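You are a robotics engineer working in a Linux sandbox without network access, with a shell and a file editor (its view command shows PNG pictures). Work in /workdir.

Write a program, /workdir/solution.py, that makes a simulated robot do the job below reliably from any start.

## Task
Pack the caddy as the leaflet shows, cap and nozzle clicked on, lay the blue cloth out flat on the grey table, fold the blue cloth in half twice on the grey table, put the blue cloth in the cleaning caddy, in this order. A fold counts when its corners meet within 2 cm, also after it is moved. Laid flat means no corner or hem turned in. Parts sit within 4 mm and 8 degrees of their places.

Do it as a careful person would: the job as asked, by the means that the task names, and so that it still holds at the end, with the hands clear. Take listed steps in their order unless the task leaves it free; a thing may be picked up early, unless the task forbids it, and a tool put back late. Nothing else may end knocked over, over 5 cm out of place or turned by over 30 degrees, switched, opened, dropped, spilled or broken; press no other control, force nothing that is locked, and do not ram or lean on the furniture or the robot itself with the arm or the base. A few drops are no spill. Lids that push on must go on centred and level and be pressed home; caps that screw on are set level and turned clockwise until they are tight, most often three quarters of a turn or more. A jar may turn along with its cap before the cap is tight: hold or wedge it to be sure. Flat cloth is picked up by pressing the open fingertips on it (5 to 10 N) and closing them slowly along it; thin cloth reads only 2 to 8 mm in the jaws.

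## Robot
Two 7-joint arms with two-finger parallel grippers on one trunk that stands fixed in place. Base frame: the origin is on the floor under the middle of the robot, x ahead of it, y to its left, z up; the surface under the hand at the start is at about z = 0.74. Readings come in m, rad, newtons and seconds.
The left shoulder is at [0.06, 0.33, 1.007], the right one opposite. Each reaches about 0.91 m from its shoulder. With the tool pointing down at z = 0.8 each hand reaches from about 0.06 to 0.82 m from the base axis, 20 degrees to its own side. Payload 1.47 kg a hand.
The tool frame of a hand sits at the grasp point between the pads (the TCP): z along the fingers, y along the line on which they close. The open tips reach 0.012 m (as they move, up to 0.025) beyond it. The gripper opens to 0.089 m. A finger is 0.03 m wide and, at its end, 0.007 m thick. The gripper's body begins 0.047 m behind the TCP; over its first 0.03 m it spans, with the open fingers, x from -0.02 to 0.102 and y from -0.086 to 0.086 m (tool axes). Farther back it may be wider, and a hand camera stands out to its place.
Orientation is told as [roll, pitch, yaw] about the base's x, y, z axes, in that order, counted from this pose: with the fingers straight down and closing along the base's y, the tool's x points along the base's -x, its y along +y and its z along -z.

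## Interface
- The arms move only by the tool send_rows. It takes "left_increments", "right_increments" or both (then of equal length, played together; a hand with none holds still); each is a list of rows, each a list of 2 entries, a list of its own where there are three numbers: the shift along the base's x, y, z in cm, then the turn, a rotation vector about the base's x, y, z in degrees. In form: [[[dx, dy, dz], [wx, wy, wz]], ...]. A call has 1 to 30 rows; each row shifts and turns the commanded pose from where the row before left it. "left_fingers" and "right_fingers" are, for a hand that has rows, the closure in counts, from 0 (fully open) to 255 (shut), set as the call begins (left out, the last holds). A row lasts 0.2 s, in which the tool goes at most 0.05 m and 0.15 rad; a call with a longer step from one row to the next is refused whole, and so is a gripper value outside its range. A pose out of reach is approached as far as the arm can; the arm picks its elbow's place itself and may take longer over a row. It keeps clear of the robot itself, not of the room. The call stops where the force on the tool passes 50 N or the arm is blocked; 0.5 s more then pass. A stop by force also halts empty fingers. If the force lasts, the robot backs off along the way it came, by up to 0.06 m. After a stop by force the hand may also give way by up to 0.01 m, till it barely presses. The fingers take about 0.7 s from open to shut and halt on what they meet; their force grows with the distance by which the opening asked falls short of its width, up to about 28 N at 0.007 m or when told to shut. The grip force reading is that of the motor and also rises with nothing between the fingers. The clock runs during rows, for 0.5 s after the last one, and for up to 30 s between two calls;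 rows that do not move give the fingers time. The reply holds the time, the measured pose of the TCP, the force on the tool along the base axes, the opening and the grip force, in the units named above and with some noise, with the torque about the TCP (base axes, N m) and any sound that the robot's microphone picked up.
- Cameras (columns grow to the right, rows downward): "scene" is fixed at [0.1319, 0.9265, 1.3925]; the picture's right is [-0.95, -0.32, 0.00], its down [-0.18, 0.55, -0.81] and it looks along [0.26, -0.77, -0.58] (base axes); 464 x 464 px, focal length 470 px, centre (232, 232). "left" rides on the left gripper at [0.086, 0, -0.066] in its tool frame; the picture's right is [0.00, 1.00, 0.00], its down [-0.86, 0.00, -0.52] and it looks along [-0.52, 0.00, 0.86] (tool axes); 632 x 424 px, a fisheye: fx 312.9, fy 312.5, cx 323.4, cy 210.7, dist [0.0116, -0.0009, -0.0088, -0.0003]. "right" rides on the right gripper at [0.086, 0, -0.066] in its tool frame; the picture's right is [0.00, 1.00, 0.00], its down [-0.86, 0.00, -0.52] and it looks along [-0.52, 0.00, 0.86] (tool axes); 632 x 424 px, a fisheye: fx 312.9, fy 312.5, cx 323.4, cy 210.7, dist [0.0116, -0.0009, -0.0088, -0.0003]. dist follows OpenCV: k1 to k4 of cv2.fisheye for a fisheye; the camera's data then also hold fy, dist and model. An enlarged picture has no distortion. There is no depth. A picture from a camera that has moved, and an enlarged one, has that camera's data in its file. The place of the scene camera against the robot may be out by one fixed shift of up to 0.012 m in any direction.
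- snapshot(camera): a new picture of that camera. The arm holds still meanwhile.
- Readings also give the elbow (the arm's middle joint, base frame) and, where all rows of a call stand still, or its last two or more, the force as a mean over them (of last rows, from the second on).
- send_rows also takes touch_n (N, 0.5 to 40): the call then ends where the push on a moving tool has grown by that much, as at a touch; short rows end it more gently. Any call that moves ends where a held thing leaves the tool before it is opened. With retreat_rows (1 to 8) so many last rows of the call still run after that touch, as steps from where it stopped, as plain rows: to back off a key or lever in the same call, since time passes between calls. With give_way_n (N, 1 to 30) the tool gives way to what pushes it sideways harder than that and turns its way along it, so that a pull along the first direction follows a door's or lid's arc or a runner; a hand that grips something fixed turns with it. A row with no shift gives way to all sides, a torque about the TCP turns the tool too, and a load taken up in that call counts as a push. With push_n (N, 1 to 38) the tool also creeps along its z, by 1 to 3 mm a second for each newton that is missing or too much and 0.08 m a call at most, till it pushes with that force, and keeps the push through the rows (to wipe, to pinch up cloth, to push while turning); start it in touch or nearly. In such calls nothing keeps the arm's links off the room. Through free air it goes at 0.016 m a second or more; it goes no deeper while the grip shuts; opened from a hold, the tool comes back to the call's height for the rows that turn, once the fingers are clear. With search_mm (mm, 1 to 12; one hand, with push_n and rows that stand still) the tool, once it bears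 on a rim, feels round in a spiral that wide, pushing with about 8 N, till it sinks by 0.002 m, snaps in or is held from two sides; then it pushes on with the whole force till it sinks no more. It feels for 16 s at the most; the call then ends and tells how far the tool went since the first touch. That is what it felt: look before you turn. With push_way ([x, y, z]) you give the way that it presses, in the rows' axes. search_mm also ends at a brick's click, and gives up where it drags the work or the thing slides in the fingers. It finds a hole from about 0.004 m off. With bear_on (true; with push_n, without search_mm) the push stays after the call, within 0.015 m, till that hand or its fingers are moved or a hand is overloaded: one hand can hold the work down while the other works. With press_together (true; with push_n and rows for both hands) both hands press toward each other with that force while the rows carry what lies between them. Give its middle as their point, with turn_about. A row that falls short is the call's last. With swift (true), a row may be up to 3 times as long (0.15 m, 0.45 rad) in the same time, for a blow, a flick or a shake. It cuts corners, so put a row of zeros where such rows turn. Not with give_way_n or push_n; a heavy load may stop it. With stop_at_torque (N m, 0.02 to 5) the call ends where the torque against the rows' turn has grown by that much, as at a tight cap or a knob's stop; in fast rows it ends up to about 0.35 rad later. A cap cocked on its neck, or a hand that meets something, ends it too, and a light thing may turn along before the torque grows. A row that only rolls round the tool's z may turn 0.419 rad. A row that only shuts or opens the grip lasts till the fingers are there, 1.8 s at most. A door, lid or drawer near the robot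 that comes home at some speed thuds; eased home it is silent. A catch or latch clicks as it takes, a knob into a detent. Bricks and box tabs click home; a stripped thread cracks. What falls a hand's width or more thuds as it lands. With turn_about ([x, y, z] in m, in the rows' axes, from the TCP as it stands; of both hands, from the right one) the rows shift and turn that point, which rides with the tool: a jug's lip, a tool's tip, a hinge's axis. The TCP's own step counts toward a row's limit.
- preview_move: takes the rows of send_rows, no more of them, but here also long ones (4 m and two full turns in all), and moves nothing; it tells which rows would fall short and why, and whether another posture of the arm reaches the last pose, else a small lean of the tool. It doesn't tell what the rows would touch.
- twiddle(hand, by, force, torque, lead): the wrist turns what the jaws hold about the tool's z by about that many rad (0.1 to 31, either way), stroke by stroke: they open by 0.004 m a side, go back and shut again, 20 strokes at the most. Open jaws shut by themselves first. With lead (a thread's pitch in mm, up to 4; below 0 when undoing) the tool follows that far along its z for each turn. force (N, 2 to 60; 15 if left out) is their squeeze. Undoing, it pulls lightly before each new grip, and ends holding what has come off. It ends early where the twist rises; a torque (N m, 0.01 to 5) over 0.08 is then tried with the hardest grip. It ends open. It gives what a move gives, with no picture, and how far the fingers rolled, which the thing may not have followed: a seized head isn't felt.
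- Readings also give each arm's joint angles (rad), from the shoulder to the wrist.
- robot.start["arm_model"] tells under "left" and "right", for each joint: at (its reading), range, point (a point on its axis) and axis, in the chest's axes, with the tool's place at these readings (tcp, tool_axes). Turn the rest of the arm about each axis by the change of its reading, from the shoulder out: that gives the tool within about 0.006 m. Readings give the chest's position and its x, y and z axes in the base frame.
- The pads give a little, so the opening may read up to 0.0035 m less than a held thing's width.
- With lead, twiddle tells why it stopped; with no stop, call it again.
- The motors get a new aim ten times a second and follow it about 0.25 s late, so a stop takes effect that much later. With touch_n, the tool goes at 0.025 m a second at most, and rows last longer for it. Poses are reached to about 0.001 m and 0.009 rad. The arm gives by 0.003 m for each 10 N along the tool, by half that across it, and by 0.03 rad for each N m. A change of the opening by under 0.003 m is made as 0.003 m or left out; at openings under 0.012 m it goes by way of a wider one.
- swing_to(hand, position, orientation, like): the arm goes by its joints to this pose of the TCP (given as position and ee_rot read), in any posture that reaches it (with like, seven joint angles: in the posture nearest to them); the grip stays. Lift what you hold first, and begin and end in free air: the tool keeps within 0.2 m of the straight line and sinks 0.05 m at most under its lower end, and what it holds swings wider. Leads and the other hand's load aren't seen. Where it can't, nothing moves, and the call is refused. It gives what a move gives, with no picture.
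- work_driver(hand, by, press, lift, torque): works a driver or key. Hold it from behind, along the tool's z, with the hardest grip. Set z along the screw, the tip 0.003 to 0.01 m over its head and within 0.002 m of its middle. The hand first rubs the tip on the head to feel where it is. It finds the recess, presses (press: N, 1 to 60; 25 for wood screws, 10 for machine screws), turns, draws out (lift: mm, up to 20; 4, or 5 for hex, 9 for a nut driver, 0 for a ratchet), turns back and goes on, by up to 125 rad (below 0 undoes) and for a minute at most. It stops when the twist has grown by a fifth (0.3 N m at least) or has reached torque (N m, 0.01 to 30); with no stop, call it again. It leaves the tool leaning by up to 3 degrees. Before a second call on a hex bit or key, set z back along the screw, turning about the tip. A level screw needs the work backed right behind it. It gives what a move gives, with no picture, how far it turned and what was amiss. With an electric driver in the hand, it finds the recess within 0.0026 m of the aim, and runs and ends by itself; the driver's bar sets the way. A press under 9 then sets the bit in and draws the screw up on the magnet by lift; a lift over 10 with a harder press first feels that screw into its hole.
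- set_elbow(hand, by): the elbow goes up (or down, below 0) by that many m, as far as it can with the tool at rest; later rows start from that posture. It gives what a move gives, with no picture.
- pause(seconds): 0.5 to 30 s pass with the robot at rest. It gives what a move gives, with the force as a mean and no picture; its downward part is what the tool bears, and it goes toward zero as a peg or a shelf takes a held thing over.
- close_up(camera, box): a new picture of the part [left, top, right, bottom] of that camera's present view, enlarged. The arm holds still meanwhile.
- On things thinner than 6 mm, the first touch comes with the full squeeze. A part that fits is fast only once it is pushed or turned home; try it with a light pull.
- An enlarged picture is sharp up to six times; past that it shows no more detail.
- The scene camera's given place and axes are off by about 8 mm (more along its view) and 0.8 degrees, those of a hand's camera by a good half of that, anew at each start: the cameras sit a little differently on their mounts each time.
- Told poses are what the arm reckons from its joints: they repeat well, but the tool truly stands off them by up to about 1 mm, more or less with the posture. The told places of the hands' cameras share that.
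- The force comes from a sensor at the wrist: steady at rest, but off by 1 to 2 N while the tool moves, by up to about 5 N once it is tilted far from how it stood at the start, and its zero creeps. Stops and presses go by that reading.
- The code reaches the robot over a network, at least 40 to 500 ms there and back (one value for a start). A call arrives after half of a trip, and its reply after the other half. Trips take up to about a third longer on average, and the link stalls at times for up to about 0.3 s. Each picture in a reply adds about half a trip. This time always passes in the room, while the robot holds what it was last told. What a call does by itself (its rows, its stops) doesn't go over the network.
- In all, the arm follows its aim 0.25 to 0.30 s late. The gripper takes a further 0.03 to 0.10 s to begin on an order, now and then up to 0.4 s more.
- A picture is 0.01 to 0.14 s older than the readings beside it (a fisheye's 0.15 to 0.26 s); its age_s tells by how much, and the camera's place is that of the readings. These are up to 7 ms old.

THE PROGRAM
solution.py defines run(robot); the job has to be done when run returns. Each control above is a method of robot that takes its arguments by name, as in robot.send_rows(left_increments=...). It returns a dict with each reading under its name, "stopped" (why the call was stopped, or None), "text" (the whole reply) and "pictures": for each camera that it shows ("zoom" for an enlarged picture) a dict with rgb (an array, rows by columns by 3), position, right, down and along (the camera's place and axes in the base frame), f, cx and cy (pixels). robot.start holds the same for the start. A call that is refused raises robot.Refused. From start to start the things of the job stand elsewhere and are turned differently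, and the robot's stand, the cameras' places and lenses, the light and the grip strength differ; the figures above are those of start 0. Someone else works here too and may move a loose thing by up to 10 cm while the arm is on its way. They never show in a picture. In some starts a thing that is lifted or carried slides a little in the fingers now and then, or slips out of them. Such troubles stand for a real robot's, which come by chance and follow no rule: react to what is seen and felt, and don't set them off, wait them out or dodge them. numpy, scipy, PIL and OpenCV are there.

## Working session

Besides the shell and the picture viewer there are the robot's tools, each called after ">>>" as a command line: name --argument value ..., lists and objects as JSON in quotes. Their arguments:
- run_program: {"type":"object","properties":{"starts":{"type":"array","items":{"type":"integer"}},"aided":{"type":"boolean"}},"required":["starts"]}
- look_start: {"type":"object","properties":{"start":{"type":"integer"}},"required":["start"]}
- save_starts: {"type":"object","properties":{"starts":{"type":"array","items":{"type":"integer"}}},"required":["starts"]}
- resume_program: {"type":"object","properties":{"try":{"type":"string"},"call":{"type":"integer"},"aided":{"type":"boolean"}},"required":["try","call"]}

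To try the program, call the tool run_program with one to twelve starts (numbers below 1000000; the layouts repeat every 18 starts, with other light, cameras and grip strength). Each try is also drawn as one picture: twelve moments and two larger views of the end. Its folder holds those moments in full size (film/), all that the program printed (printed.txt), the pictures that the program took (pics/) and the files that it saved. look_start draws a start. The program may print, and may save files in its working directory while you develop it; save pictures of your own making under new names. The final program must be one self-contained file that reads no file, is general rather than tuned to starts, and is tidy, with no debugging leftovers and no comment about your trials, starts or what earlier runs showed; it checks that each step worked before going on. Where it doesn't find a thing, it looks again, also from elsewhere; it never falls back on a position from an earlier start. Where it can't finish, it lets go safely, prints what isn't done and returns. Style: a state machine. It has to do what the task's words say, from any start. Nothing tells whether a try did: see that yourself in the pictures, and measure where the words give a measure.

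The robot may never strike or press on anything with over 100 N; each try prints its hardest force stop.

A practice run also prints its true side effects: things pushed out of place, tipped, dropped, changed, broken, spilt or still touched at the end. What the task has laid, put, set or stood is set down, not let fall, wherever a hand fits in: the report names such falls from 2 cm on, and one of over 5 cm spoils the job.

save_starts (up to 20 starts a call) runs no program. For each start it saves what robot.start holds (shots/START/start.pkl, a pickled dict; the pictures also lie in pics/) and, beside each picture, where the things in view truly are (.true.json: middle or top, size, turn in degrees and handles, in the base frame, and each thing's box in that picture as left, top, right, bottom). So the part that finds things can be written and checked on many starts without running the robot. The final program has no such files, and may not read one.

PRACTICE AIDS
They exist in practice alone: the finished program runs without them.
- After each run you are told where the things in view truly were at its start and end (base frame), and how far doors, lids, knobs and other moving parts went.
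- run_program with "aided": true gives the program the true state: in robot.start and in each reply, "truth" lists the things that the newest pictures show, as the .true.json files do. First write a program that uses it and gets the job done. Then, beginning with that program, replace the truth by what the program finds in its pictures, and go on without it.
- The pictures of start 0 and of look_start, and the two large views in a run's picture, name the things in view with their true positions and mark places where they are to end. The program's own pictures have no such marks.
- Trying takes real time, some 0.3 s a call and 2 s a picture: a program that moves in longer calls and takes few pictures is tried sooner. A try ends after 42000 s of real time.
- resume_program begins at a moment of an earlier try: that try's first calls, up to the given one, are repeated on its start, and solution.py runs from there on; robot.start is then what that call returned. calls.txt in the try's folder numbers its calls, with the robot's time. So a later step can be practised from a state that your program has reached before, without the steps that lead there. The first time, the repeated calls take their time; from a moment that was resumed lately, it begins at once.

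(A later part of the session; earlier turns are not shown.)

View /workdir/v/a.png

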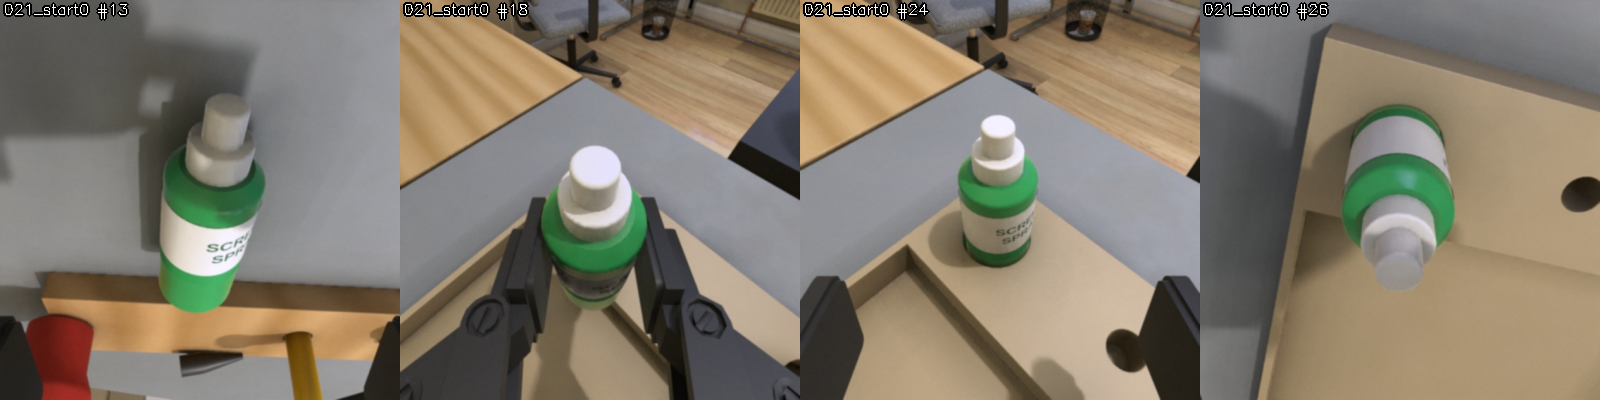

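```bash
cd /workdir; ls; wc -l src/*.py exp/*.py; cat mkp.sh; cat src/a_base.py
```

```text
__pycache__
exp
mk.sh
mkp.sh
mkx.sh
mont.py
pics
runs
s2.sh
s3.sh
shots
solution.py
src
start0
summ.sh
t
tab.py
v
   231 src/a_base.py
   247 src/a_old.py
   221 src/b_sight.py
   352 src/c_parts.py
    14 src/camx.py
   137 src/d_room.py
    40 src/dev.py
    44 src/dev2.py
   176 src/e_plan.py
   358 src/g_pack.py
    57 src/xlib.py
    30 exp/d1.py
    25 exp/e1.py
    10 exp/e10.py
    10 exp/e11.py
    33 exp/e2.py
    71 exp/e3.py
    81 exp/e4.py
    18 exp/e5.py
   104 exp/e6.py
   113 exp/e7.py
    54 exp/e8.py
    54 exp/e9.py
    73 exp/lib10.py
    95 exp/lib11.py
   100 exp/lib8.py
     5 exp/p1.py
    12 exp/r1.py
    11 exp/r2.py
    10 exp/r3.py
    18 exp/r4.py
    28 exp/rlib.py
  2832 total
#!/bin/bash
cd /workdir; cat src/a_base.py src/b_*.py src/c_parts.py src/d_room.py src/e_*.py src/f_*.py src/g_*.py src/h_*.py src/dev.py src/dev2.py "$@" 2>/dev/null > solution.py; python3 -m py_compile solution.py
from collections import Counter
from dataclasses import dataclass, replace
from functools import cached_property
from itertools import product

import cv2
import numpy as np
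from scipy.optimize import least_squares
from scipy.spatial.transform import Rotation

HANDS = ("left", "right")
UP = np.array([0.0, 0.0, 1.0])
TOOL_DOWN = np.diag([-1.0, 1.0, -1.0])
FULL_GAP = 0.0887
TABLE, BOARD_TOP, CADDY_TOP, HOLE_FLOOR = 0.74, 0.758, 0.769, 0.745
NEAR_EDGE, FAR_EDGE = 0.2, 0.78


# ---------------------------------------------------------------- geometry

def unit(v):
    v = np.asarray(v, float)
    return v / np.maximum(np.linalg.norm(v, axis=-1, keepdims=True), 1e-12)


def turn(rotvec):
    return cv2.Rodrigues(np.asarray(rotvec, float))[0]


def rotvec(matrix):
    return Rotation.from_matrix(matrix).as_rotvec()


def angle(a, b):
    return float(np.arccos(np.clip(unit(a) @ unit(b), -1.0, 1.0)))


def heading(azimuth):
    return np.array([np.cos(azimuth), np.sin(azimuth), 0.0])


def azimuth_of(v):
    return float(np.arctan2(v[1], v[0]))


def at_height(point, z):
    return np.array([point[0], point[1], z])


def tool_axes(camera_side, lean=0.0):
    """Fingers down with the camera towards that azimuth; a positive lean lifts the camera."""
    x = heading(camera_side)
    return np.column_stack([x, np.cross(-UP, x), -UP]) @ turn([0.0, lean, 0.0])


def tip_length(gap):
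    """How far the fingertips reach beyond the TCP at that opening."""
    return float(np.sqrt(0.055 ** 2 - (gap / 2 - 0.008) ** 2) - 0.0289)


def other(hand):
    return "left" if hand == "right" else "right"


# ---------------------------------------------------------------- the arms

class Arm:
    """Kinematics of one arm, from the model that the robot hands out; it works on many poses at once."""

    def __init__(self, start, hand):
        model = start["arm_model"][hand]
        chest, axes = np.array(start["chest position"]), np.array(start["chest axes"])
        self.zero = np.array(model["at"])
        self.points = np.array(model["point"]) @ axes + chest
        self.axes = unit(np.array(model["axis"]) @ axes)
        self.skews = np.cross(np.eye(3), self.axes[:, None])
        self.tcp = np.array(model["tcp"]) @ axes + chest
        self.tool = Rotation.from_matrix((np.array(model["tool_axes"]) @ axes).T).as_matrix()
        self.shoulder = self.points[0]
        self.low, self.high = np.array(model["range"]).T
        self.low[[3, 5]], self.high[5] = (0.7, -1.2), 2.7

    def forward(self, q):
        R, t = np.tile(np.eye(3), (len(q), 1, 1)), np.zeros((len(q), 3))
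        points, axes = np.empty((2, len(q), 7, 3))
        for i, skew in enumerate(self.skews):
            points[:, i], axes[:, i] = R @ self.points[i] + t, R @ self.axes[i]
            by = (q[:, i] - self.zero[i])[:, None, None]
            R = R @ (np.eye(3) + np.sin(by) * skew + (1 - np.cos(by)) * skew @ skew)
            t = points[:, i] - R @ self.points[i]
        return R @ self.tcp + t, R @ self.tool, points, axes

    def postures(self, p, R):
        """Joint angles for poses, with the elbow up and the wrist bent down; not a number where out of reach."""
        away = p - 0.25 * R[..., 2] - self.shoulder
        q = np.tile([0.0, 0.0, 0.0, 1.9, 0.0, 1.24, 0.0], (len(p), 1))
        q[:, 0] = np.arctan2(away[:, 1], away[:, 0])
        _, tool, _, axes = self.forward(q)
        across = unit(R[..., 1] - R[:, 2:, 1] * (R[..., 2] - UP) / np.minimum(R[:, 2:, 2] - 1, -0.1))
        q[:, 6] = np.arctan2((np.cross(tool[..., 1], across) * axes[:, 6]).sum(1), (tool[..., 1] * across).sum(1))
        todo = np.flatnonzero(np.linalg.norm(away, axis=1) < 0.73)
        solved = np.zeros(len(p), bool)
        for _ in range(20):
            if not len(todo):
                break
            tcp, tool, points, axes = self.forward(q[todo])
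            error = np.c_[p[todo] - tcp, 0.25 * rotvec(R[todo] @ tool.transpose(0, 2, 1)), -0.05 * q[todo, 2]]
            J = np.dstack([np.cross(axes, tcp[:, None] - points), 0.25 * axes, 0 * axes[..., :1]])
            J[:, 2, 6] = 0.05
            step = np.linalg.solve(J @ J.transpose(0, 2, 1) + 2e-4 * np.eye(7), J @ error[..., None])[..., 0]
            q[todo] += step * np.minimum(1.0, 0.6 / (np.abs(step).max(1, keepdims=True) + 1e-9))
            q[:, :6] = np.clip(q[:, :6], self.low[:6], self.high[:6])
            solved[todo] = np.abs(error[:, :6]).max(1) < 5e-4
            todo = todo[~solved[todo]]
        q[:, 6] = (q[:, 6] + np.pi) % (2 * np.pi) - np.pi
        return np.where(solved[:, None], q, np.nan)

    def posture(self, p, R):
        return self.postures(np.array([p], float), np.array([R]))[0]

    def slack(self, q):
        """Room left in the tightest joint, in rad; below zero where the pose can't be held."""
        return np.nan_to_num(np.minimum(q - self.low, self.high - q).min(-1), nan=-1.0)


class Body:
    """Moves the two arms and keeps the newest readings."""

    STEP, TURN = 0.048, 0.145

    def __init__(self, robot):
        self.robot = robot
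        self.reading = robot.start
        self.arms = {hand: Arm(robot.start, hand) for hand in HANDS}

    def call(self, name, **arguments):
        reply = getattr(self.robot, name)(**arguments)
        if "left_position" in reply:
            self.reading = reply
        return reply

    def pose(self, hand):
        R = Rotation.from_euler("xyz", self.reading[hand + "_ee_rot"]).as_matrix() @ TOOL_DOWN
        return np.array(self.reading[hand + "_position"]), R

    def at(self, hand):
        return np.array(self.reading[hand + "_position"])

    def joints(self, hand):
        return np.array(self.reading[hand + "_joint angles"])

    def gap(self, hand):
        return self.reading[hand + "_finger_gap"]

    def force(self, hand):
        return np.array(self.reading[hand + "_force"])

    def follow(self, paths, gaps=None, **options):
        """Plays lists of poses, a row each; gaps sets the jaws' openings as it begins."""
        count = max(len(path) for path in paths.values())
        rows = {}
        for hand, path in paths.items():
            poses = [self.pose(hand)] + list(path) + [path[-1]] * (count - len(path))
            rows[hand] = [[(100 * (b[0] - a[0])).tolist(), np.degrees(rotvec(b[1] @ a[1].T)).tolist()]
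                          for a, b in zip(poses, poses[1:])]
        for first in range(0, count, 30):
            arguments = {hand + "_increments": rows[hand][first:first + 30] for hand in rows}
            for hand, gap in (gaps or {}).items():
                arguments[hand + "_fingers"] = int(np.clip(round(255 * (1 - gap / FULL_GAP)), 0, 255))
            reply = self.call("send_rows", **arguments, **options)
            if reply["stopped"]:
                break
        return reply

    def line(self, start, end, count):
        swing = rotvec(end[1] @ start[1].T)
        return [(start[0] + s * (end[0] - start[0]), turn(s * swing) @ start[1])
                for s in np.arange(1, count + 1) / count]

    def rows_needed(self, start, end, step):
        return max(1, int(np.ceil(max(np.linalg.norm(end[0] - start[0]) / step,
                                      np.linalg.norm(rotvec(end[1] @ start[1].T)) / self.TURN))))

    def through(self, routes, step=STEP):
        """Rows along straight legs through the given poses, the hands keeping pace leg by leg."""
        paths = {hand: [] for hand in routes}
        last = {hand: self.pose(hand) for hand in routes}
        for leg in range(max(len(route) for route in routes.values())):
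            ends = {hand: route[min(leg, len(route) - 1)] for hand, route in routes.items()}
            ends = {hand: (np.asarray(p, float), last[hand][1] if R is None else R) for hand, (p, R) in ends.items()}
            count = max(self.rows_needed(last[hand], ends[hand], step) for hand in routes)
            for hand in routes:
                paths[hand] += self.line(last[hand], ends[hand], count)
            last = ends
        return paths

    def rows_along(self, hand, poses, step=STEP):
        """Rows at an even pace along a chain of poses, keeping its sharp corners."""
        poses = [self.pose(hand)] + poses
        path, kept = [], poses[0]
        for pose, after in zip(poses[1:], poses[2:] + [None]):
            straight = after is not None and angle(pose[0] - kept[0], after[0] - pose[0]) < 0.5
            if not (straight and self.rows_needed(kept, after, step) == 1) and not np.allclose(pose[0], kept[0], atol=1e-6):
                path, kept = path + self.line(kept, pose, self.rows_needed(kept, pose, step)), pose
        return path

    def move(self, hand, p, R=None, gap=None, step=STEP, **options):
        return self.follow(self.through({hand: [(p, R)]}, step), None if gap is None else {hand: gap}, **options)

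    def still(self, hands, rows, gaps=None, **options):
        return self.follow({hand: [self.pose(hand)] * rows for hand in hands}, gaps, **options)

    def way_round(self, hand, p, R, pieces=10):
        """Poses on the way to a pose that keep the joints off their stops."""
        arm, now = self.arms[hand], self.joints(hand)
        goal = arm.posture(p, R)
        if np.isnan(goal[0]):
            return self.line(self.pose(hand), (p, R), pieces)
        shares = np.arange(pieces + 1)[:, None] / pieces
        places, turns, _, _ = arm.forward(now + shares * (goal - now))
        places[:, 2] = self.at(hand)[2] + shares[:, 0] * (p[2] - self.at(hand)[2])
        return list(zip(places[1:-1], turns[1:-1])) + [(p, R)]

    def swing(self, hand, p, R):
        orientation = Rotation.from_matrix(R @ TOOL_DOWN).as_euler("xyz")
        self.call("swing_to", hand=hand, position=[float(v) for v in p], orientation=orientation.tolist(),
                  like=self.arms[hand].posture(p, R).tolist())

    def is_at(self, hand, p, R, within=0.003):
        now, turned = self.pose(hand)
        return np.linalg.norm(now - p) < within and np.linalg.norm(rotvec(R @ turned.T)) < 12 * within
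```

```bash
cd /workdir; cat src/b_sight.py
```

```text
# ---------------------------------------------------------------- the cameras

class View:
    """A picture with the geometry of the camera that took it; the grey table reads 1 in each colour."""

    def __init__(self, picture, tool=None, mount=np.zeros(6), grey=np.ones(3), gap=FULL_GAP):
        self.rgb = cv2.GaussianBlur(np.float32(picture["rgb"]), (0, 0), 0.7) / np.float32(grey)
        self.origin = np.array(picture["position"], float)
        self.axes = np.array([picture["right"], picture["down"], picture["along"]], float)
        self.centre = np.array([picture["cx"], picture["cy"]], float)
        self.focal = np.array([picture["f"], picture.get("fy", picture["f"])], float)
        self.fisheye = np.array(picture["dist"], float) if picture.get("model") == "fisheye" else None
        self.size = np.array(self.rgb.shape[1::-1])
        self.tool, self.gap = tool, gap
        if tool is not None:
            self.origin = self.origin + tool[1] @ mount[:3]
            self.axes = self.axes @ turn(tool[1] @ mount[3:]).T

    def bend(self, theta):
        return theta * np.polyval(np.r_[self.fisheye[::-1], 1.0], theta ** 2)

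    def pixels(self, points):
        q = (np.asarray(points, float) - self.origin) @ self.axes.T
        if self.fisheye is None:
            flat = q[..., :2] / np.maximum(q[..., 2:], 1e-3)
        else:
            radius = np.maximum(np.linalg.norm(q[..., :2], axis=-1, keepdims=True), 1e-9)
            flat = q[..., :2] / radius * self.bend(np.minimum(np.arctan2(radius, q[..., 2:]), 1.45))
        return self.centre + self.focal * flat

    def rays(self, pixels):
        flat = (np.asarray(pixels, float) - self.centre) / self.focal
        if self.fisheye is not None:
            radius = np.maximum(np.linalg.norm(flat, axis=-1, keepdims=True), 1e-9)
            theta = radius.copy()
            for _ in range(4):
                theta += radius - self.bend(theta)
            flat = flat / radius * np.tan(np.minimum(theta, 1.5))
        return unit(np.concatenate([flat, np.ones_like(flat[..., :1])], axis=-1) @ self.axes)

    def on_level(self, pixels, z):
        rays = self.rays(pixels)
        return self.origin + rays * ((z - self.origin[2]) / np.minimum(rays[..., 2:], -1e-3))

    def sample(self, image, points):
        """The image's values where the points appear; not a number outside the picture."""
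        pixels = np.float32(self.pixels(points))
        grid = pixels.reshape(-1, pixels.shape[-2], 2)
        values = cv2.remap(np.float32(image), grid[..., 0], grid[..., 1], cv2.INTER_LINEAR,
                           borderMode=cv2.BORDER_CONSTANT, borderValue=[np.nan] * 4)
        return values.reshape(pixels.shape[:-1] + image.shape[2:])

    def grain(self, point):
        """The width of a pixel at that point."""
        return float(np.linalg.norm(point - self.origin) / self.focal[0])

    @cached_property
    def hsv(self):
        return cv2.cvtColor(self.rgb, cv2.COLOR_RGB2HSV)

    def coloured(self, name):
        hue, saturation, value = cv2.split(self.hsv)
        if name == "dark":
            width = int(0.035 * self.focal[0] / max(self.origin[2] - 0.8, 0.08))
            around = cv2.morphologyEx(value, cv2.MORPH_CLOSE, np.ones((width, width)))
            limit = 0.52 * np.minimum(around, 1.15 * np.median(value[self.on_table | (value > 0.5)]))
            return (value < limit) & (saturation * value < 0.14) & self.on_table
        (low, high), (pale, strong) = COLOURS[name]
        return ((hue - low) % 360 < high - low) & (saturation > pale) & (saturation < strong) & (value > 0.15)

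    @cached_property
    def on_table(self):
        """Where the picture looks at the part of the table that the job is done on."""
        coarse = np.dstack(np.meshgrid(*(np.arange(1.5, length, 4) for length in self.size)))
        x, y, _ = cv2.split(cv2.resize(np.float32(self.on_level(coarse, TABLE)), tuple(self.size)))
        return (x > NEAR_EDGE + 0.002) & (x < FAR_EDGE) & (np.abs(y) < 0.72)

    @cached_property
    def fingers(self):
        """Where the hand's own fingers and body stand in the picture."""
        mask = np.zeros(self.rgb.shape[:2], np.uint8)
        if self.tool is None:
            return mask > 0
        tip, inner = tip_length(self.gap), self.gap / 2
        boxes = [((inner, inner + 0.009), (tip - 0.042, tip)), ((inner, inner + 0.036), (tip - 0.075, tip - 0.04))]
        for side, (ys, zs) in product((-1, 1), boxes):
            corners = np.array(list(product((-0.016, 0.016), side * np.array(ys), zs)))
            pixels = self.pixels(self.tool[0] + corners @ self.tool[1].T)
            cv2.fillConvexPoly(mask, cv2.convexHull(np.int32(np.clip(pixels, -5000, 5000))), 1)
        return mask > 0


COLOURS = {"green": ((110, 158), (0.27, 1.1)), "red": ((-12, 14), (0.5, 1.1)), "blue": ((203, 235), (0.3, 1.1)),
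           "tan": ((27, 46), (0.2, 0.44)), "wood": ((22, 64), (0.3, 0.75)), "yellow": ((37, 52), (0.72, 1.1))}


def table_grey(view):
    """The colour that the bare table has in a picture taken from above it."""
    rgb = view.rgb[40:260, 120:-120].reshape(-1, 3)
    plain = rgb[(rgb.min(1) > 0.74 * rgb.max(1)) & (rgb.max(1) > 60)]
    chroma = plain / plain.sum(1, keepdims=True)
    off = np.linalg.norm(chroma - np.median(chroma, 0), axis=1)
    return np.median(plain[off <= np.median(off)], 0)


def across_view(view, points, tangents, outward):
    """Normals of edges as the camera sees them, to the side of outward."""
    normals = unit(np.cross(tangents, points - view.origin))
    return normals * np.sign((normals * outward).sum(-1, keepdims=True))


def edge_offsets(view, image, points, normals, reach):
    """How far along each normal the image falls most steeply, and by how much over three pixels."""
    grain = view.grain(points.mean(0))
    count = int(np.clip(2 * reach / grain, 8, 60))
    steps = np.linspace(-reach, reach, count + 1)
    probes = points[:, None] + steps[:, None] * normals[:, None]
    half = max(1.5 * grain, reach / count) * normals[:, None]
    fall = np.nan_to_num(view.sample(image, probes - half) - view.sample(image, probes + half))
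    best = (fall * (1 - 0.4 * (steps / reach) ** 2)).argmax(1)
    rows, inner = np.arange(len(points)), np.clip(best, 1, count - 1)
    before, peak, after = fall[rows, inner - 1], fall[rows, inner], fall[rows, inner + 1]
    fine = np.clip((before - after) / np.minimum(2 * (before - 2 * peak + after), -1e-6), -1, 1)
    return steps[inner] + fine * (steps[1] - steps[0]), np.where(best == inner, peak, 0.0)


def edge_equations(view, image, points, normals, pivot, reach, contrast=0.06):
    """Linear equations for the shift and turn that take a model's edges onto the picture's."""
    offsets, fall = edge_offsets(view, image, points, normals, reach)
    rays = unit(points + offsets[:, None] * normals - view.origin)
    planes = unit(normals - (normals * rays).sum(1, keepdims=True) * rays)
    rows = np.c_[planes, np.cross(points - pivot, planes)]
    return rows, ((view.origin - points) * planes).sum(1), np.clip(fall / contrast - 1, 0, 1)


def robust_solution(rows, misses, trust, scale, prior_rows, prior_misses):
    """Least squares that sets far misses aside; the priors are in units of their own spread."""
    step = np.zeros(rows.shape[1])
    for width in (4, 2, 1, 1, 1):
        weights = trust / (1 + ((misses - rows @ step) / (width * scale)) ** 2) ** 2 / (3 * scale) ** 2
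        step = np.linalg.solve(rows.T @ (weights[:, None] * rows) + prior_rows.T @ prior_rows,
                               rows.T @ (weights * misses) + prior_rows.T @ prior_misses)
    return step, float((trust * (np.abs(misses - rows @ step) < 2 * scale)).mean())


def finger_edges():
    """Points on the open fingers' outline in the tool frame, with the edges' directions and outsides."""
    edges = [((15, 51.7, -3), (15, 51.7, 8), (0, 1, 0)), ((15, 52.8, -26), (15, 52.8, -8), (0, 1, 0)),
             ((15, 47, 11.1), (15, 50.2, 11.1), (0, 0, 1)), ((-11, 44.35, 11.7), (9, 44.35, 11.7), (0, 0, 1)),
             ((-15.1, 44.35, -18), (-15.1, 44.35, 7), (-1, 0, 0))]
    rows = np.concatenate([np.c_[np.linspace(a, b, 10) / 1000, [np.subtract(b, a)] * 10, [n] * 10]
                           for a, b, n in edges])
    return np.split(np.r_[rows, rows * np.tile([1, -1, 1], 3)], 3, axis=1)


def rough_mount(view):
    """The camera's shift on its mount, from where the dark fingers stand in a whole picture."""
    p, R = view.tool
    points, tangents, outward = (a[::2] @ R.T for a in finger_edges())
    band = 0.0012 * across_view(view, p + points, tangents, outward)
    light = np.minimum(view.rgb.max(2), 0.6)
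    shifts = np.array(list(product(np.arange(-0.018, 0.0181, 0.0015), repeat=3)))
    places = p + points - (shifts @ R.T)[:, None]
    contrast = np.nan_to_num(view.sample(light, places + band) - view.sample(light, places - band))
    return np.r_[shifts[np.minimum(contrast, 0.25).sum(1).argmax()], np.zeros(3)]


def fine_mount(pictures, tool, mount, grey):
    """The camera's shift and turn on its mount, from enlarged pictures of the open fingers."""
    p, R = tool
    points, tangents, outward = (a @ R.T for a in finger_edges())
    spread, blur, met = np.r_[[0.02] * 3, [0.007] * 3, 0.0001], 0.0, 0.0
    for reach in (0.003, 0.002, 0.001, 0.0006, 0.0005):
        parts = []
        for picture in pictures:
            view = View(picture, tool, mount, grey)
            normals = across_view(view, p + points, tangents, outward)
            parts.append(edge_equations(view, -view.rgb.max(2), p + points, normals, view.origin, reach))
        rows, misses, trust = (np.concatenate(column) for column in zip(*parts))
        rows = np.c_[-rows[:, :3] @ R, -rows[:, 3:] @ R, np.ones(len(rows))]
        step, met = robust_solution(rows, misses - blur, trust, reach / 8, np.diag(1 / spread),
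                                    -np.r_[mount, blur] / spread)
        mount, blur = mount + step[:6], blur + step[6]
    return mount, met * len(pictures)


class Cameras:
    """The two hand cameras, with what has been learnt about how they sit and what colour they give."""

    def __init__(self, body):
        self.body, self.mounts, self.greys, self.lenses = body, {}, {}, {}

    def calibrate(self, hand):
        """Needs open fingers over the table; gives the whole view that it began with."""
        picture, tool = self.picture(hand), self.body.pose(hand)
        grey = table_grey(View(picture))
        mount = rough_mount(View(picture, tool, grey=grey))
        self.lenses[hand] = View(picture, tool, mount, grey)
        fingers = np.split(tool[0] + finger_edges()[0] @ tool[1].T, 2)
        mount, met = fine_mount([self.picture(hand, finger, 0.004) for finger in fingers], tool, mount, grey)
        self.mounts[hand], self.greys[hand], self.lenses[hand] = mount, grey, View(picture, tool, mount, grey)
        return self.lenses[hand], met

    def picture(self, hand, points=None, margin=0.0):
        """The whole picture, or an enlarged one of those points with a margin round them."""
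        if points is not None:
            lens, (p, R) = self.lenses[hand], self.body.pose(hand)
            points = lens.tool[0] + (np.reshape(points, (-1, 3)) - p) @ R @ lens.tool[1].T
            pixels = np.clip(lens.pixels(points), 0, lens.size)
            half = max(np.ptp(pixels, axis=0).max() / 2 + margin / lens.grain(points.mean(0)), 45)
            if half < lens.size[1] / 2:
                middle = np.clip((pixels.min(0) + pixels.max(0)) / 2, half, lens.size - half)
                box = [int(edge) for edge in np.r_[middle - half, middle - half] + [0, 0, int(2 * half), int(2 * half)]]
                return self.body.call("close_up", camera=hand, box=box)["pictures"]["zoom"]
        return self.body.call("snapshot", camera=hand)["pictures"][hand]

    def look(self, hand, points=None, margin=0.02):
        return View(self.picture(hand, points, margin), self.body.pose(hand), self.mounts[hand], self.greys[hand],
                    self.body.gap(hand))
```

```bash
cd /workdir; cat src/c_parts.py
```

```text
# ---------------------------------------------------------------- the parts

class Part:
    """A round part: its profile as (height, radius, colour up to the next ring) in mm, and how it can rest."""

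    def __init__(self, name, profile, tilts, edge_image):
        self.name, self.tilts, self.edge_image = name, np.radians(tilts), edge_image
        self.heights, self.radii = np.array([ring[:2] for ring in profile]).T / 1000
        self.colours = [ring[2] for ring in profile[:-1]]
        self.length, self.radius = self.heights.max(), self.radii.max()

    def radius_at(self, height):
        return float(np.interp(height, self.heights[1:-1], self.radii[1:-1]))

    def rise(self, axis):
        """The height of its middle over its lowest point."""
        heights = (self.heights - self.length / 2) * axis[2] - self.radii * np.linalg.norm(axis[:2])
        return float(-heights.min())


def redness(view, inside):
    return view.rgb @ np.float32([0.5, -1, 0.5])


def greenness(view, inside):
    return -redness(view, inside)


def blackness(view, inside):
    """Falls from a black part to whatever is beside it, but no further from its shadow to the lit table."""
    light = view.rgb.max(2)
    own = np.median(light[inside]) if inside.any() else 0.3
    return -0.6 * np.log(np.clip(light, 0.05, 1.6 * own + 0.03))


def lack_of_blue(view, inside):
    return -view.rgb[..., 2]


SPRAY = Part("spray", [(0, 0, "green"), (0, 16.3, "green"), (2, 18.3, "green"), (36, 18.3, None), (70, 18.3, "green"),
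                       (77, 18.3, "green"), (83, 13.5, "green"), (83, 11, None), (94.5, 11, None), (94.5, 6.8, None),
                       (107, 6.8, None), (107, 0, None)], (0, 90), greenness)
BLOWER = Part("blower", [(0, 0, "red"), (0, 17.3, "red"), (2.5, 20.3, "red"), (28, 20.3, "red"), (40, 25.2, "red"),
                         (60, 25.2, "red"), (66, 22.5, "red"), (82, 9.4, "red"), (85, 9.4, "red"), (85, 3.8, None),
                         (95, 3.8, None), (95, 0, None)], (0, 82.6), redness)
CAP = Part("cap", [(0, 0, "green"), (0, 13.85, "green"), (28.3, 13.85, "green"), (30, 12.4, "green"), (30, 0, None)],
           (0, 90, 180), greenness)
NOZZLE = Part("nozzle", [(0, 0, "dark"), (0, 7.15, "dark"), (15, 7.15, "dark"), (45.8, 2, "dark"), (45.8, 0, None)],
              (100, 0), blackness)
BRUSH = Part("brush", [(0, 0, None), (0, 8, None), (15, 8, "yellow"), (66, 8, None), (83, 8, "dark"),
                       (106, 12.1, "dark"), (114, 5.6, "dark"), (114, 0, None)], (0, 88), lack_of_blue)
PARTS = (SPRAY, BRUSH, BLOWER, CAP, NOZZLE)


@dataclass
class Placed:
    """A part at a place: its middle, the direction of its top, and how well the picture bore that out."""
    part: Part
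    centre: np.ndarray
    axis: np.ndarray
    score: float = 1.0

    def at(self, height):
        return self.centre + np.multiply.outer(np.asarray(height) - self.part.length / 2, self.axis)

    @property
    def tilt(self):
        return angle(self.axis, UP)

    def rings(self, count=20):
        first = unit(np.cross(self.axis, [0.13, 0.57, 0.81]))
        turns = np.arange(count)[:, None] * 2 * np.pi / count
        spokes = np.cos(turns) * first + np.sin(turns) * np.cross(self.axis, first)
        return self.at(self.part.heights)[:, None] + self.part.radii[:, None, None] * spokes

    def moved(self, shift, rotation=np.eye(3)):
        return Placed(self.part, self.centre + shift, rotation @ self.axis, self.score)

    def stencil(self, eye, to_pixels, shape):
        """The number of the profile's section that shows in each pixel, from 1; 0 beside the part."""
        rings = np.int32(np.clip(to_pixels(self.rings()), -2000, 2000) * 16)
        heights = self.part.heights
        level = (eye - self.at(0)) @ self.axis
        image = np.zeros(shape, np.uint8)
        for i in np.argsort(-np.abs((heights[1:] + heights[:-1]) / 2 - level)):
            cv2.fillConvexPoly(image, cv2.convexHull(rings[i:i + 2].reshape(-1, 2)), int(i) + 1, shift=4)
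        return image

    def cover(self, view):
        return self.stencil(view.origin, view.pixels, view.rgb.shape[:2]) > 0

    def outline(self, view):
        """Points and normals of the coloured sections' silhouette."""
        h, r = self.part.heights, self.part.radii
        level = (view.origin - self.at(0)) @ self.axis
        away = view.origin - self.at(level)
        facing, distance = unit(away), np.linalg.norm(away)
        faces = unit(np.c_[np.diff(h), -np.diff(r)])
        found = []
        for i, colour in enumerate(self.part.colours):
            count = int(np.hypot(h[i + 1] - h[i], r[i + 1] - r[i]) / 0.002)
            for s in (np.arange(count) + 0.5) / max(count, 1) if colour and faces[i, 0] > 0.1 else ():
                height, radius = h[i] + s * (h[i + 1] - h[i]), r[i] + s * (r[i + 1] - r[i])
                cosine = faces[i] @ (radius, height - level) / (faces[i, 0] * distance)
                if abs(cosine) < 1:
                    found += [(height, radius, side * np.arccos(cosine), *faces[i]) for side in (1, -1)]
            for phi in np.arange(0.5, int(3000 * r[i])) * 2 * np.pi / max(int(3000 * r[i]), 1) if i else ():
                sight = np.array([distance * np.cos(phi) - r[i], level - h[i]])
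                if (colour and self.part.colours[i - 1]) and (faces[i - 1] @ sight) * (faces[i] @ sight) < 0:
                    normal = np.array([sight[1], -sight[0]])
                    found.append((h[i], r[i], phi, *(normal * np.sign(normal @ (faces[i - 1] + faces[i])))))
        height, radius, phi, outwards, upwards = np.array(found).T
        spokes = np.outer(np.cos(phi), facing) + np.outer(np.sin(phi), np.cross(self.axis, facing))
        points = self.at(height) + radius[:, None] * spokes
        normals = unit(outwards[:, None] * spokes + np.outer(upwards, self.axis))
        free = view.sample(self.cover(view) | view.fingers, points + 2.5 * view.grain(self.centre) * normals) < 0.5
        return points[free], normals[free]


def resting(part, tilt, azimuth, support, view, point):
    """The part at rest in that way, with its middle on the line of sight to the point."""
    axis = np.cos(tilt) * UP + np.sin(tilt) * heading(azimuth)
    ray = point - view.origin
    return Placed(part, view.origin + ray * (support + part.rise(axis) - view.origin[2]) / ray[2], axis)


def ways_to_rest(part, supports):
    for tilt in part.tilts:
        yield from product((tilt,), np.arange(24) * np.pi / 12 if 0 < tilt < 3 else (0.0,), supports)


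def match_shapes(part, view, evidence, seed, supports):
    """Every way for the part to rest near that point, scored by how it covers its colours; best first."""
    cell, sight = part.length / 32, unit(seed - view.origin)
    across = unit(np.cross(sight, view.axes[1]))
    plane = np.array([across, np.cross(sight, across)])

    def to_cells(points):
        rays = points - view.origin
        return rays @ plane.T / (rays @ sight)[..., None] * np.linalg.norm(seed - view.origin) / cell + 32

    grid = seed + (np.dstack(np.meshgrid(np.arange(101), np.arange(101))) - 50) * cell @ plane
    unseen = np.nan_to_num(view.sample(view.fingers | (~view.on_table & (part is NOZZLE)), grid), nan=1.0)
    seen = {colour: np.nan_to_num(view.sample(image, grid)) for colour, image in evidence.items()}
    matches = []
    for tilt, azimuth, support in ways_to_rest(part, supports):
        sections = resting(part, tilt, azimuth, support, view, seed).stencil(view.origin, to_cells, (65, 65))
        around = cv2.dilate(np.uint8(sections > 0), np.ones((9, 9))) > 0
        score, area = 0.0, 1.0
        for colour in evidence:
            inside = np.array([False] + [own == colour for own in part.colours])[sections]
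            score += cv2.matchTemplate(seen[colour], np.float32(inside * 2.0 - around), cv2.TM_CCORR)
            score += cv2.matchTemplate(unseen, np.float32(inside * 0.25), cv2.TM_CCORR)
            area += inside.sum()
        _, best, _, (column, row) = cv2.minMaxLoc(score)
        placed = resting(part, tilt, azimuth, support, view, grid[row + 32, column + 32])
        matches.append(replace(placed, score=best / area))
    return sorted(matches, key=lambda placed: -placed.score)


def spot(part, view, room, near=None):
    """Rough places of the part in a picture, each as its list of matches, the likeliest place first."""
    taken = view.fingers | room.hides(view, but=part)
    evidence = {colour: view.coloured(colour) & ~taken for colour in dict.fromkeys(part.colours[::-1]) if colour}
    width = max(1, int(0.25 * part.radius / view.grain(view.on_level(view.size / 2, TABLE))))
    solid = cv2.morphologyEx(np.uint8(next(iter(evidence.values()))), cv2.MORPH_OPEN, np.ones((width, width)))
    _, _, stats, middles = cv2.connectedComponentsWithStats(solid)
    seeds = []
    for pixels, middle in zip(stats[1:, cv2.CC_STAT_AREA], middles[1:]):
        for height in (0.02, 0.1) if part is BRUSH else (0.02,):
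            seed = view.on_level(middle, TABLE + height)
            share = pixels * view.grain(seed) ** 2 / (part.radius * min(part.length, 4 * part.radius))
            close = near is None or np.linalg.norm((seed - near)[:2]) < 0.14
            if close and 0.15 < share < 6 and NEAR_EDGE - 0.03 < seed[0] < FAR_EDGE and abs(seed[1]) < 0.72:
                seeds.append((abs(np.log(share / 1.3)), seed))
    seeds = [seed for _, seed in sorted(seeds, key=lambda pair: pair[0])[:8]]
    places = [match_shapes(part, view, evidence, seed, room.supports(seed, 0.05)) for seed in seeds]
    places = [[placed for placed in matches if room.bears(placed, 0.012)] for matches in places]
    return sorted((found for found in places if found and found[0].score > 0.3), key=lambda found: -found[0].score)


def settle(placed, view):
    """Slides and turns a roughly placed part to where most of its outline meets some edge."""
    points, normals = placed.outline(view)
    if len(points) < 12:
        return placed
    image, every = placed.part.edge_image(view, placed.cover(view)), len(points) // 45 + 1
    step = max(view.grain(placed.centre), placed.part.length / 100)
    shifts = step * np.array([(x, y, 0) for x, y in product(range(-9, 10), repeat=2)])
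    best = (0.0, placed)
    for yaw in np.radians(range(-14, 15, 2)) if abs(placed.axis[2]) < 0.9 else (0.0,):
        R = turn(yaw * UP)
        tried = placed.centre + (points[::every] - placed.centre) @ R.T + shifts[:, None]
        across = 0.8 * step * normals[::every] @ R.T
        fall = np.nan_to_num(view.sample(image, tried - across) - view.sample(image, tried + across))
        scores = np.sqrt(np.clip(np.maximum(fall, -0.5 * fall), 0, 0.15)).mean(1)
        if scores.max() > best[0]:
            best = (scores.max(), placed.moved(shifts[scores.argmax()], R))
    return best[1]


def fit_outline(start, view, shifts, turns, farthest=0.004):
    """Moves a placed part onto its edges. The priors hold it to its start: each row is a direction over its spread."""
    placed, image = start, start.part.edge_image(view, start.cover(view))
    for reach in np.geomspace(farthest, 0.0009, 5 if farthest > 0.002 else 3):
        reach = max(reach, 2.5 * view.grain(start.centre))
        points, normals = placed.outline(view)
        if len(points) < 12:
            return replace(start, score=0.0)
        leans = np.cross(placed.axis, turns)
        prior_rows = np.r_[np.c_[shifts, 0 * shifts], np.c_[0 * leans, leans], np.eye(6) * np.repeat([30, 1], 3)]
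        prior_misses = np.r_[shifts @ (start.centre - placed.centre), turns @ (start.axis - placed.axis), [0] * 6]
        equations = edge_equations(view, image, points, normals, placed.centre, reach, 0.03)
        step, met = robust_solution(*equations, reach / 6, prior_rows, prior_misses)
        placed = replace(placed.moved(step[:3], turn(step[3:])), score=met)
    return placed


def fit_resting(start, view):
    level = np.eye(3)[:2] if abs(start.axis[2]) > 0.99 else UP[None]
    return fit_outline(settle(start, view), view, UP[None] / 0.0002, level / 0.004, start.part.length / 40)


def open_end_shows(cap, view):
    """Whether the end of the cap that faces the camera is the hollow one; None where it is seen edge on."""
    facing = unit(view.origin - cap.centre) @ cap.axis
    if abs(facing) < 0.25:
        return None
    end = cap.at(CAP.length * (facing > 0))
    spokes = unit(cap.rings(48)[1] - cap.at(0))
    rim, bore = view.sample(view.rgb[..., 1], end + np.array([0.0127, 0.0108])[:, None, None] * spokes)
    inner = view.sample(view.rgb[..., 1], end + np.linspace(0.002, 0.0108, 6)[:, None, None] * spokes)
    return bool(np.nanpercentile(inner, 85) > 1.3 * np.nanpercentile(inner, 10) and
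                np.nanpercentile(bore / rim, 25) < 0.85)


def pin_down(matches, view, room):
    """The exact place of a part from its rough matches."""
    kinds = {}
    for placed in matches:
        forward = placed.axis[:2] @ matches[0].axis[:2] >= 0
        kinds.setdefault((round(placed.tilt, 2), round(placed.centre[2], 3), forward), placed)
    fits = [fit_resting(placed, view) for placed in kinds.values() if placed.score > matches[0].score - 0.35]
    best = max(fits, key=lambda placed: placed.score + 0.3 * room.bears(placed, 0.003))
    if best.score < 0.45:
        loose = fit_outline(best, view, UP[None] / 0.01, np.eye(3) / 0.3)
        best = loose if loose.score > best.score + 0.2 else best
    if best.part is CAP:
        hollow = open_end_shows(best, view)
        if hollow is not None and hollow == ((view.origin - best.centre) @ best.axis > 0):
            best = replace(fit_resting(replace(best, axis=-best.axis), view), score=best.score)
    return best


# ---------------------------------------------------------------- the caddy and the board

class Slab:
    """A flat wooden thing, in its own frame: its outline, its pockets, its round holes and its pegs."""

    def __init__(self, top, colour, outline, pockets=(), holes=(), pegs=()):
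        self.top, self.colour, self.outline = top, colour, self.corners(*outline)
        self.pockets, self.holes, self.pegs = [self.corners(*pocket) for pocket in pockets], holes, pegs
        points, outward = [], []
        for corners, way in [(self.outline, 1)] + [(pocket, -1) for pocket in self.pockets]:
            for a, b in zip(corners, np.roll(corners, -1, 0)):
                shares = np.linspace(0.05, 0.95, int(np.linalg.norm(b - a) / 0.012) + 4)
                points += list(a + shares[:, None] * (b - a))
                outward += [way * unit(np.cross(b - a, UP))] * len(shares)
        for x, y, radius in holes if pockets else ():
            points += list([x, y, 0] + radius * SPOKES)
            outward += list(-SPOKES)
        self.edge_points, self.edge_outward = np.array(points), np.array(outward)

    @staticmethod
    def corners(left, near, right, far):
        return np.array([[left, near, 0], [right, near, 0], [right, far, 0], [left, far, 0]])


SPOKES = np.array([heading(a) for a in np.arange(20) * np.pi / 10])
HOLES = {SPRAY: (-0.085, 0.118, 0.0195), BRUSH: (0.0, 0.118, 0.0091), BLOWER: (0.085, 0.118, 0.0215)}
CADDY = Slab(CADDY_TOP, "tan", (-0.123, -0.155, 0.123, 0.155), [(-0.118, -0.15, 0.118, 0.078)], HOLES.values())
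BOARD = Slab(BOARD_TOP, "wood", (-0.04, -0.16, 0.04, 0.16), holes=[(0, 0, 0.009)], pegs=[(0, 0.06, 0), (0, -0.06, 0)])


@dataclass
class Laid:
    """A slab on the table, by the middle of its top and its turn, and how well the picture bore that out."""
    slab: Slab
    centre: np.ndarray
    yaw: float
    score: float = 1.0

    def place(self, own):
        return self.centre + np.asarray(own, float) @ turn(self.yaw * UP).T

    def own(self, point):
        return (np.asarray(point, float) - self.centre) @ turn(self.yaw * UP)


def wood_image(view):
    return view.rgb @ np.float32([0.8, 0.4, -0.5])


def spot_slab(slab, view, room):
    """A slab's rough place: its edges are tried at every turn round the patch that best fills its outline."""
    cell = 0.004
    grid = np.dstack([*np.meshgrid(np.arange(0.0, 1.0, cell), np.arange(-0.95, 0.75, cell)), np.zeros((425, 250))])
    grid += slab.top * UP
    wood = np.nan_to_num(view.sample(view.coloured(slab.colour) & ~view.fingers, grid))
    for laid in (laid for known, laid in room.slabs.items() if known is not slab):
        wood[(np.abs(laid.own(grid)) < laid.slab.outline[2] + 0.01)[..., :2].all(-1)] = 0
    filled = 0.0
    for yaw in np.arange(18) * np.pi / 18:
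        corners = Laid(slab, np.zeros(3), yaw).place(slab.outline)[:, :2] / cell + 55
        inside = cv2.fillConvexPoly(np.zeros((111, 111), np.float32), np.int32(corners), 1)
        filled = np.maximum(filled, cv2.filter2D(wood, -1, 2 * inside - cv2.dilate(inside, np.ones((19, 19)))))
    filled[(grid[..., 0] < NEAR_EDGE) | (grid[..., 0] > FAR_EDGE) | (np.abs(grid[..., 1]) > 0.62)] = 0
    image = view.sample(wood_image(view), grid)
    slopes = [np.clip(np.nan_to_num(cv2.Sobel(image, cv2.CV_32F, *order)), -0.8, 0.8) for order in ((1, 0), (0, 1))]
    shifts = np.array(list(product(range(-11, 12), repeat=2)))
    best = Laid(slab, grid[0, 0], 0.0, 0.0)
    while best.score < 0.5 and filled.max() > 0.1 * inside.sum():
        seed = grid[np.unravel_index(filled.argmax(), filled.shape)]
        filled[np.linalg.norm(grid - seed, axis=-1) < 0.2] = 0
        for yaw in np.arange(180) * np.pi / 90:
            cells = np.rint((Laid(slab, seed, yaw).place(slab.edge_points) - grid[0, 0])[:, :2] / cell).astype(int)
            columns, rows = np.clip(cells + shifts[:, None], 0, np.array(image.shape[::-1]) - 1).transpose(2, 0, 1)
            normals = slab.edge_outward @ turn(yaw * UP).T
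            scores = -(slopes[0][rows, columns] * normals[:, 0] + slopes[1][rows, columns] * normals[:, 1]).mean(1)
            if scores.max() > best.score:
                best = Laid(slab, seed + np.r_[shifts[scores.argmax()] * cell, 0], yaw, scores.max())
    return best


def fit_slab(laid, view, hidden):
    """Moves a slab onto its edges; the score is the share of those in view that are met."""
    slab, image = laid.slab, wood_image(view)
    for reach in (0.005, 0.004, 0.0025, 0.0015, 0.001):
        reach = max(reach, 2 * view.grain(laid.centre))
        shown = view.sample(hidden | view.fingers, laid.place(slab.edge_points)) < 0.5
        if shown.sum() < 12:
            return replace(laid, score=0.0)
        points, outward = laid.place(slab.edge_points[shown]), slab.edge_outward[shown] @ turn(laid.yaw * UP).T
        normals = across_view(view, points, np.cross(UP, outward), outward)
        rows, misses, trust = edge_equations(view, image, points, normals, laid.centre, reach, 0.03)
        spread = np.array([0.01, 0.01, 0.0003, 0.05])
        step, met = robust_solution(rows[:, [0, 1, 2, 5]], misses, trust, reach / 5, np.diag(1 / spread),
                                    np.array([0, 0, slab.top - laid.centre[2], 0]) / spread)
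        laid = Laid(slab, laid.centre + step[:3], laid.yaw + step[3], met)
    return laid
```

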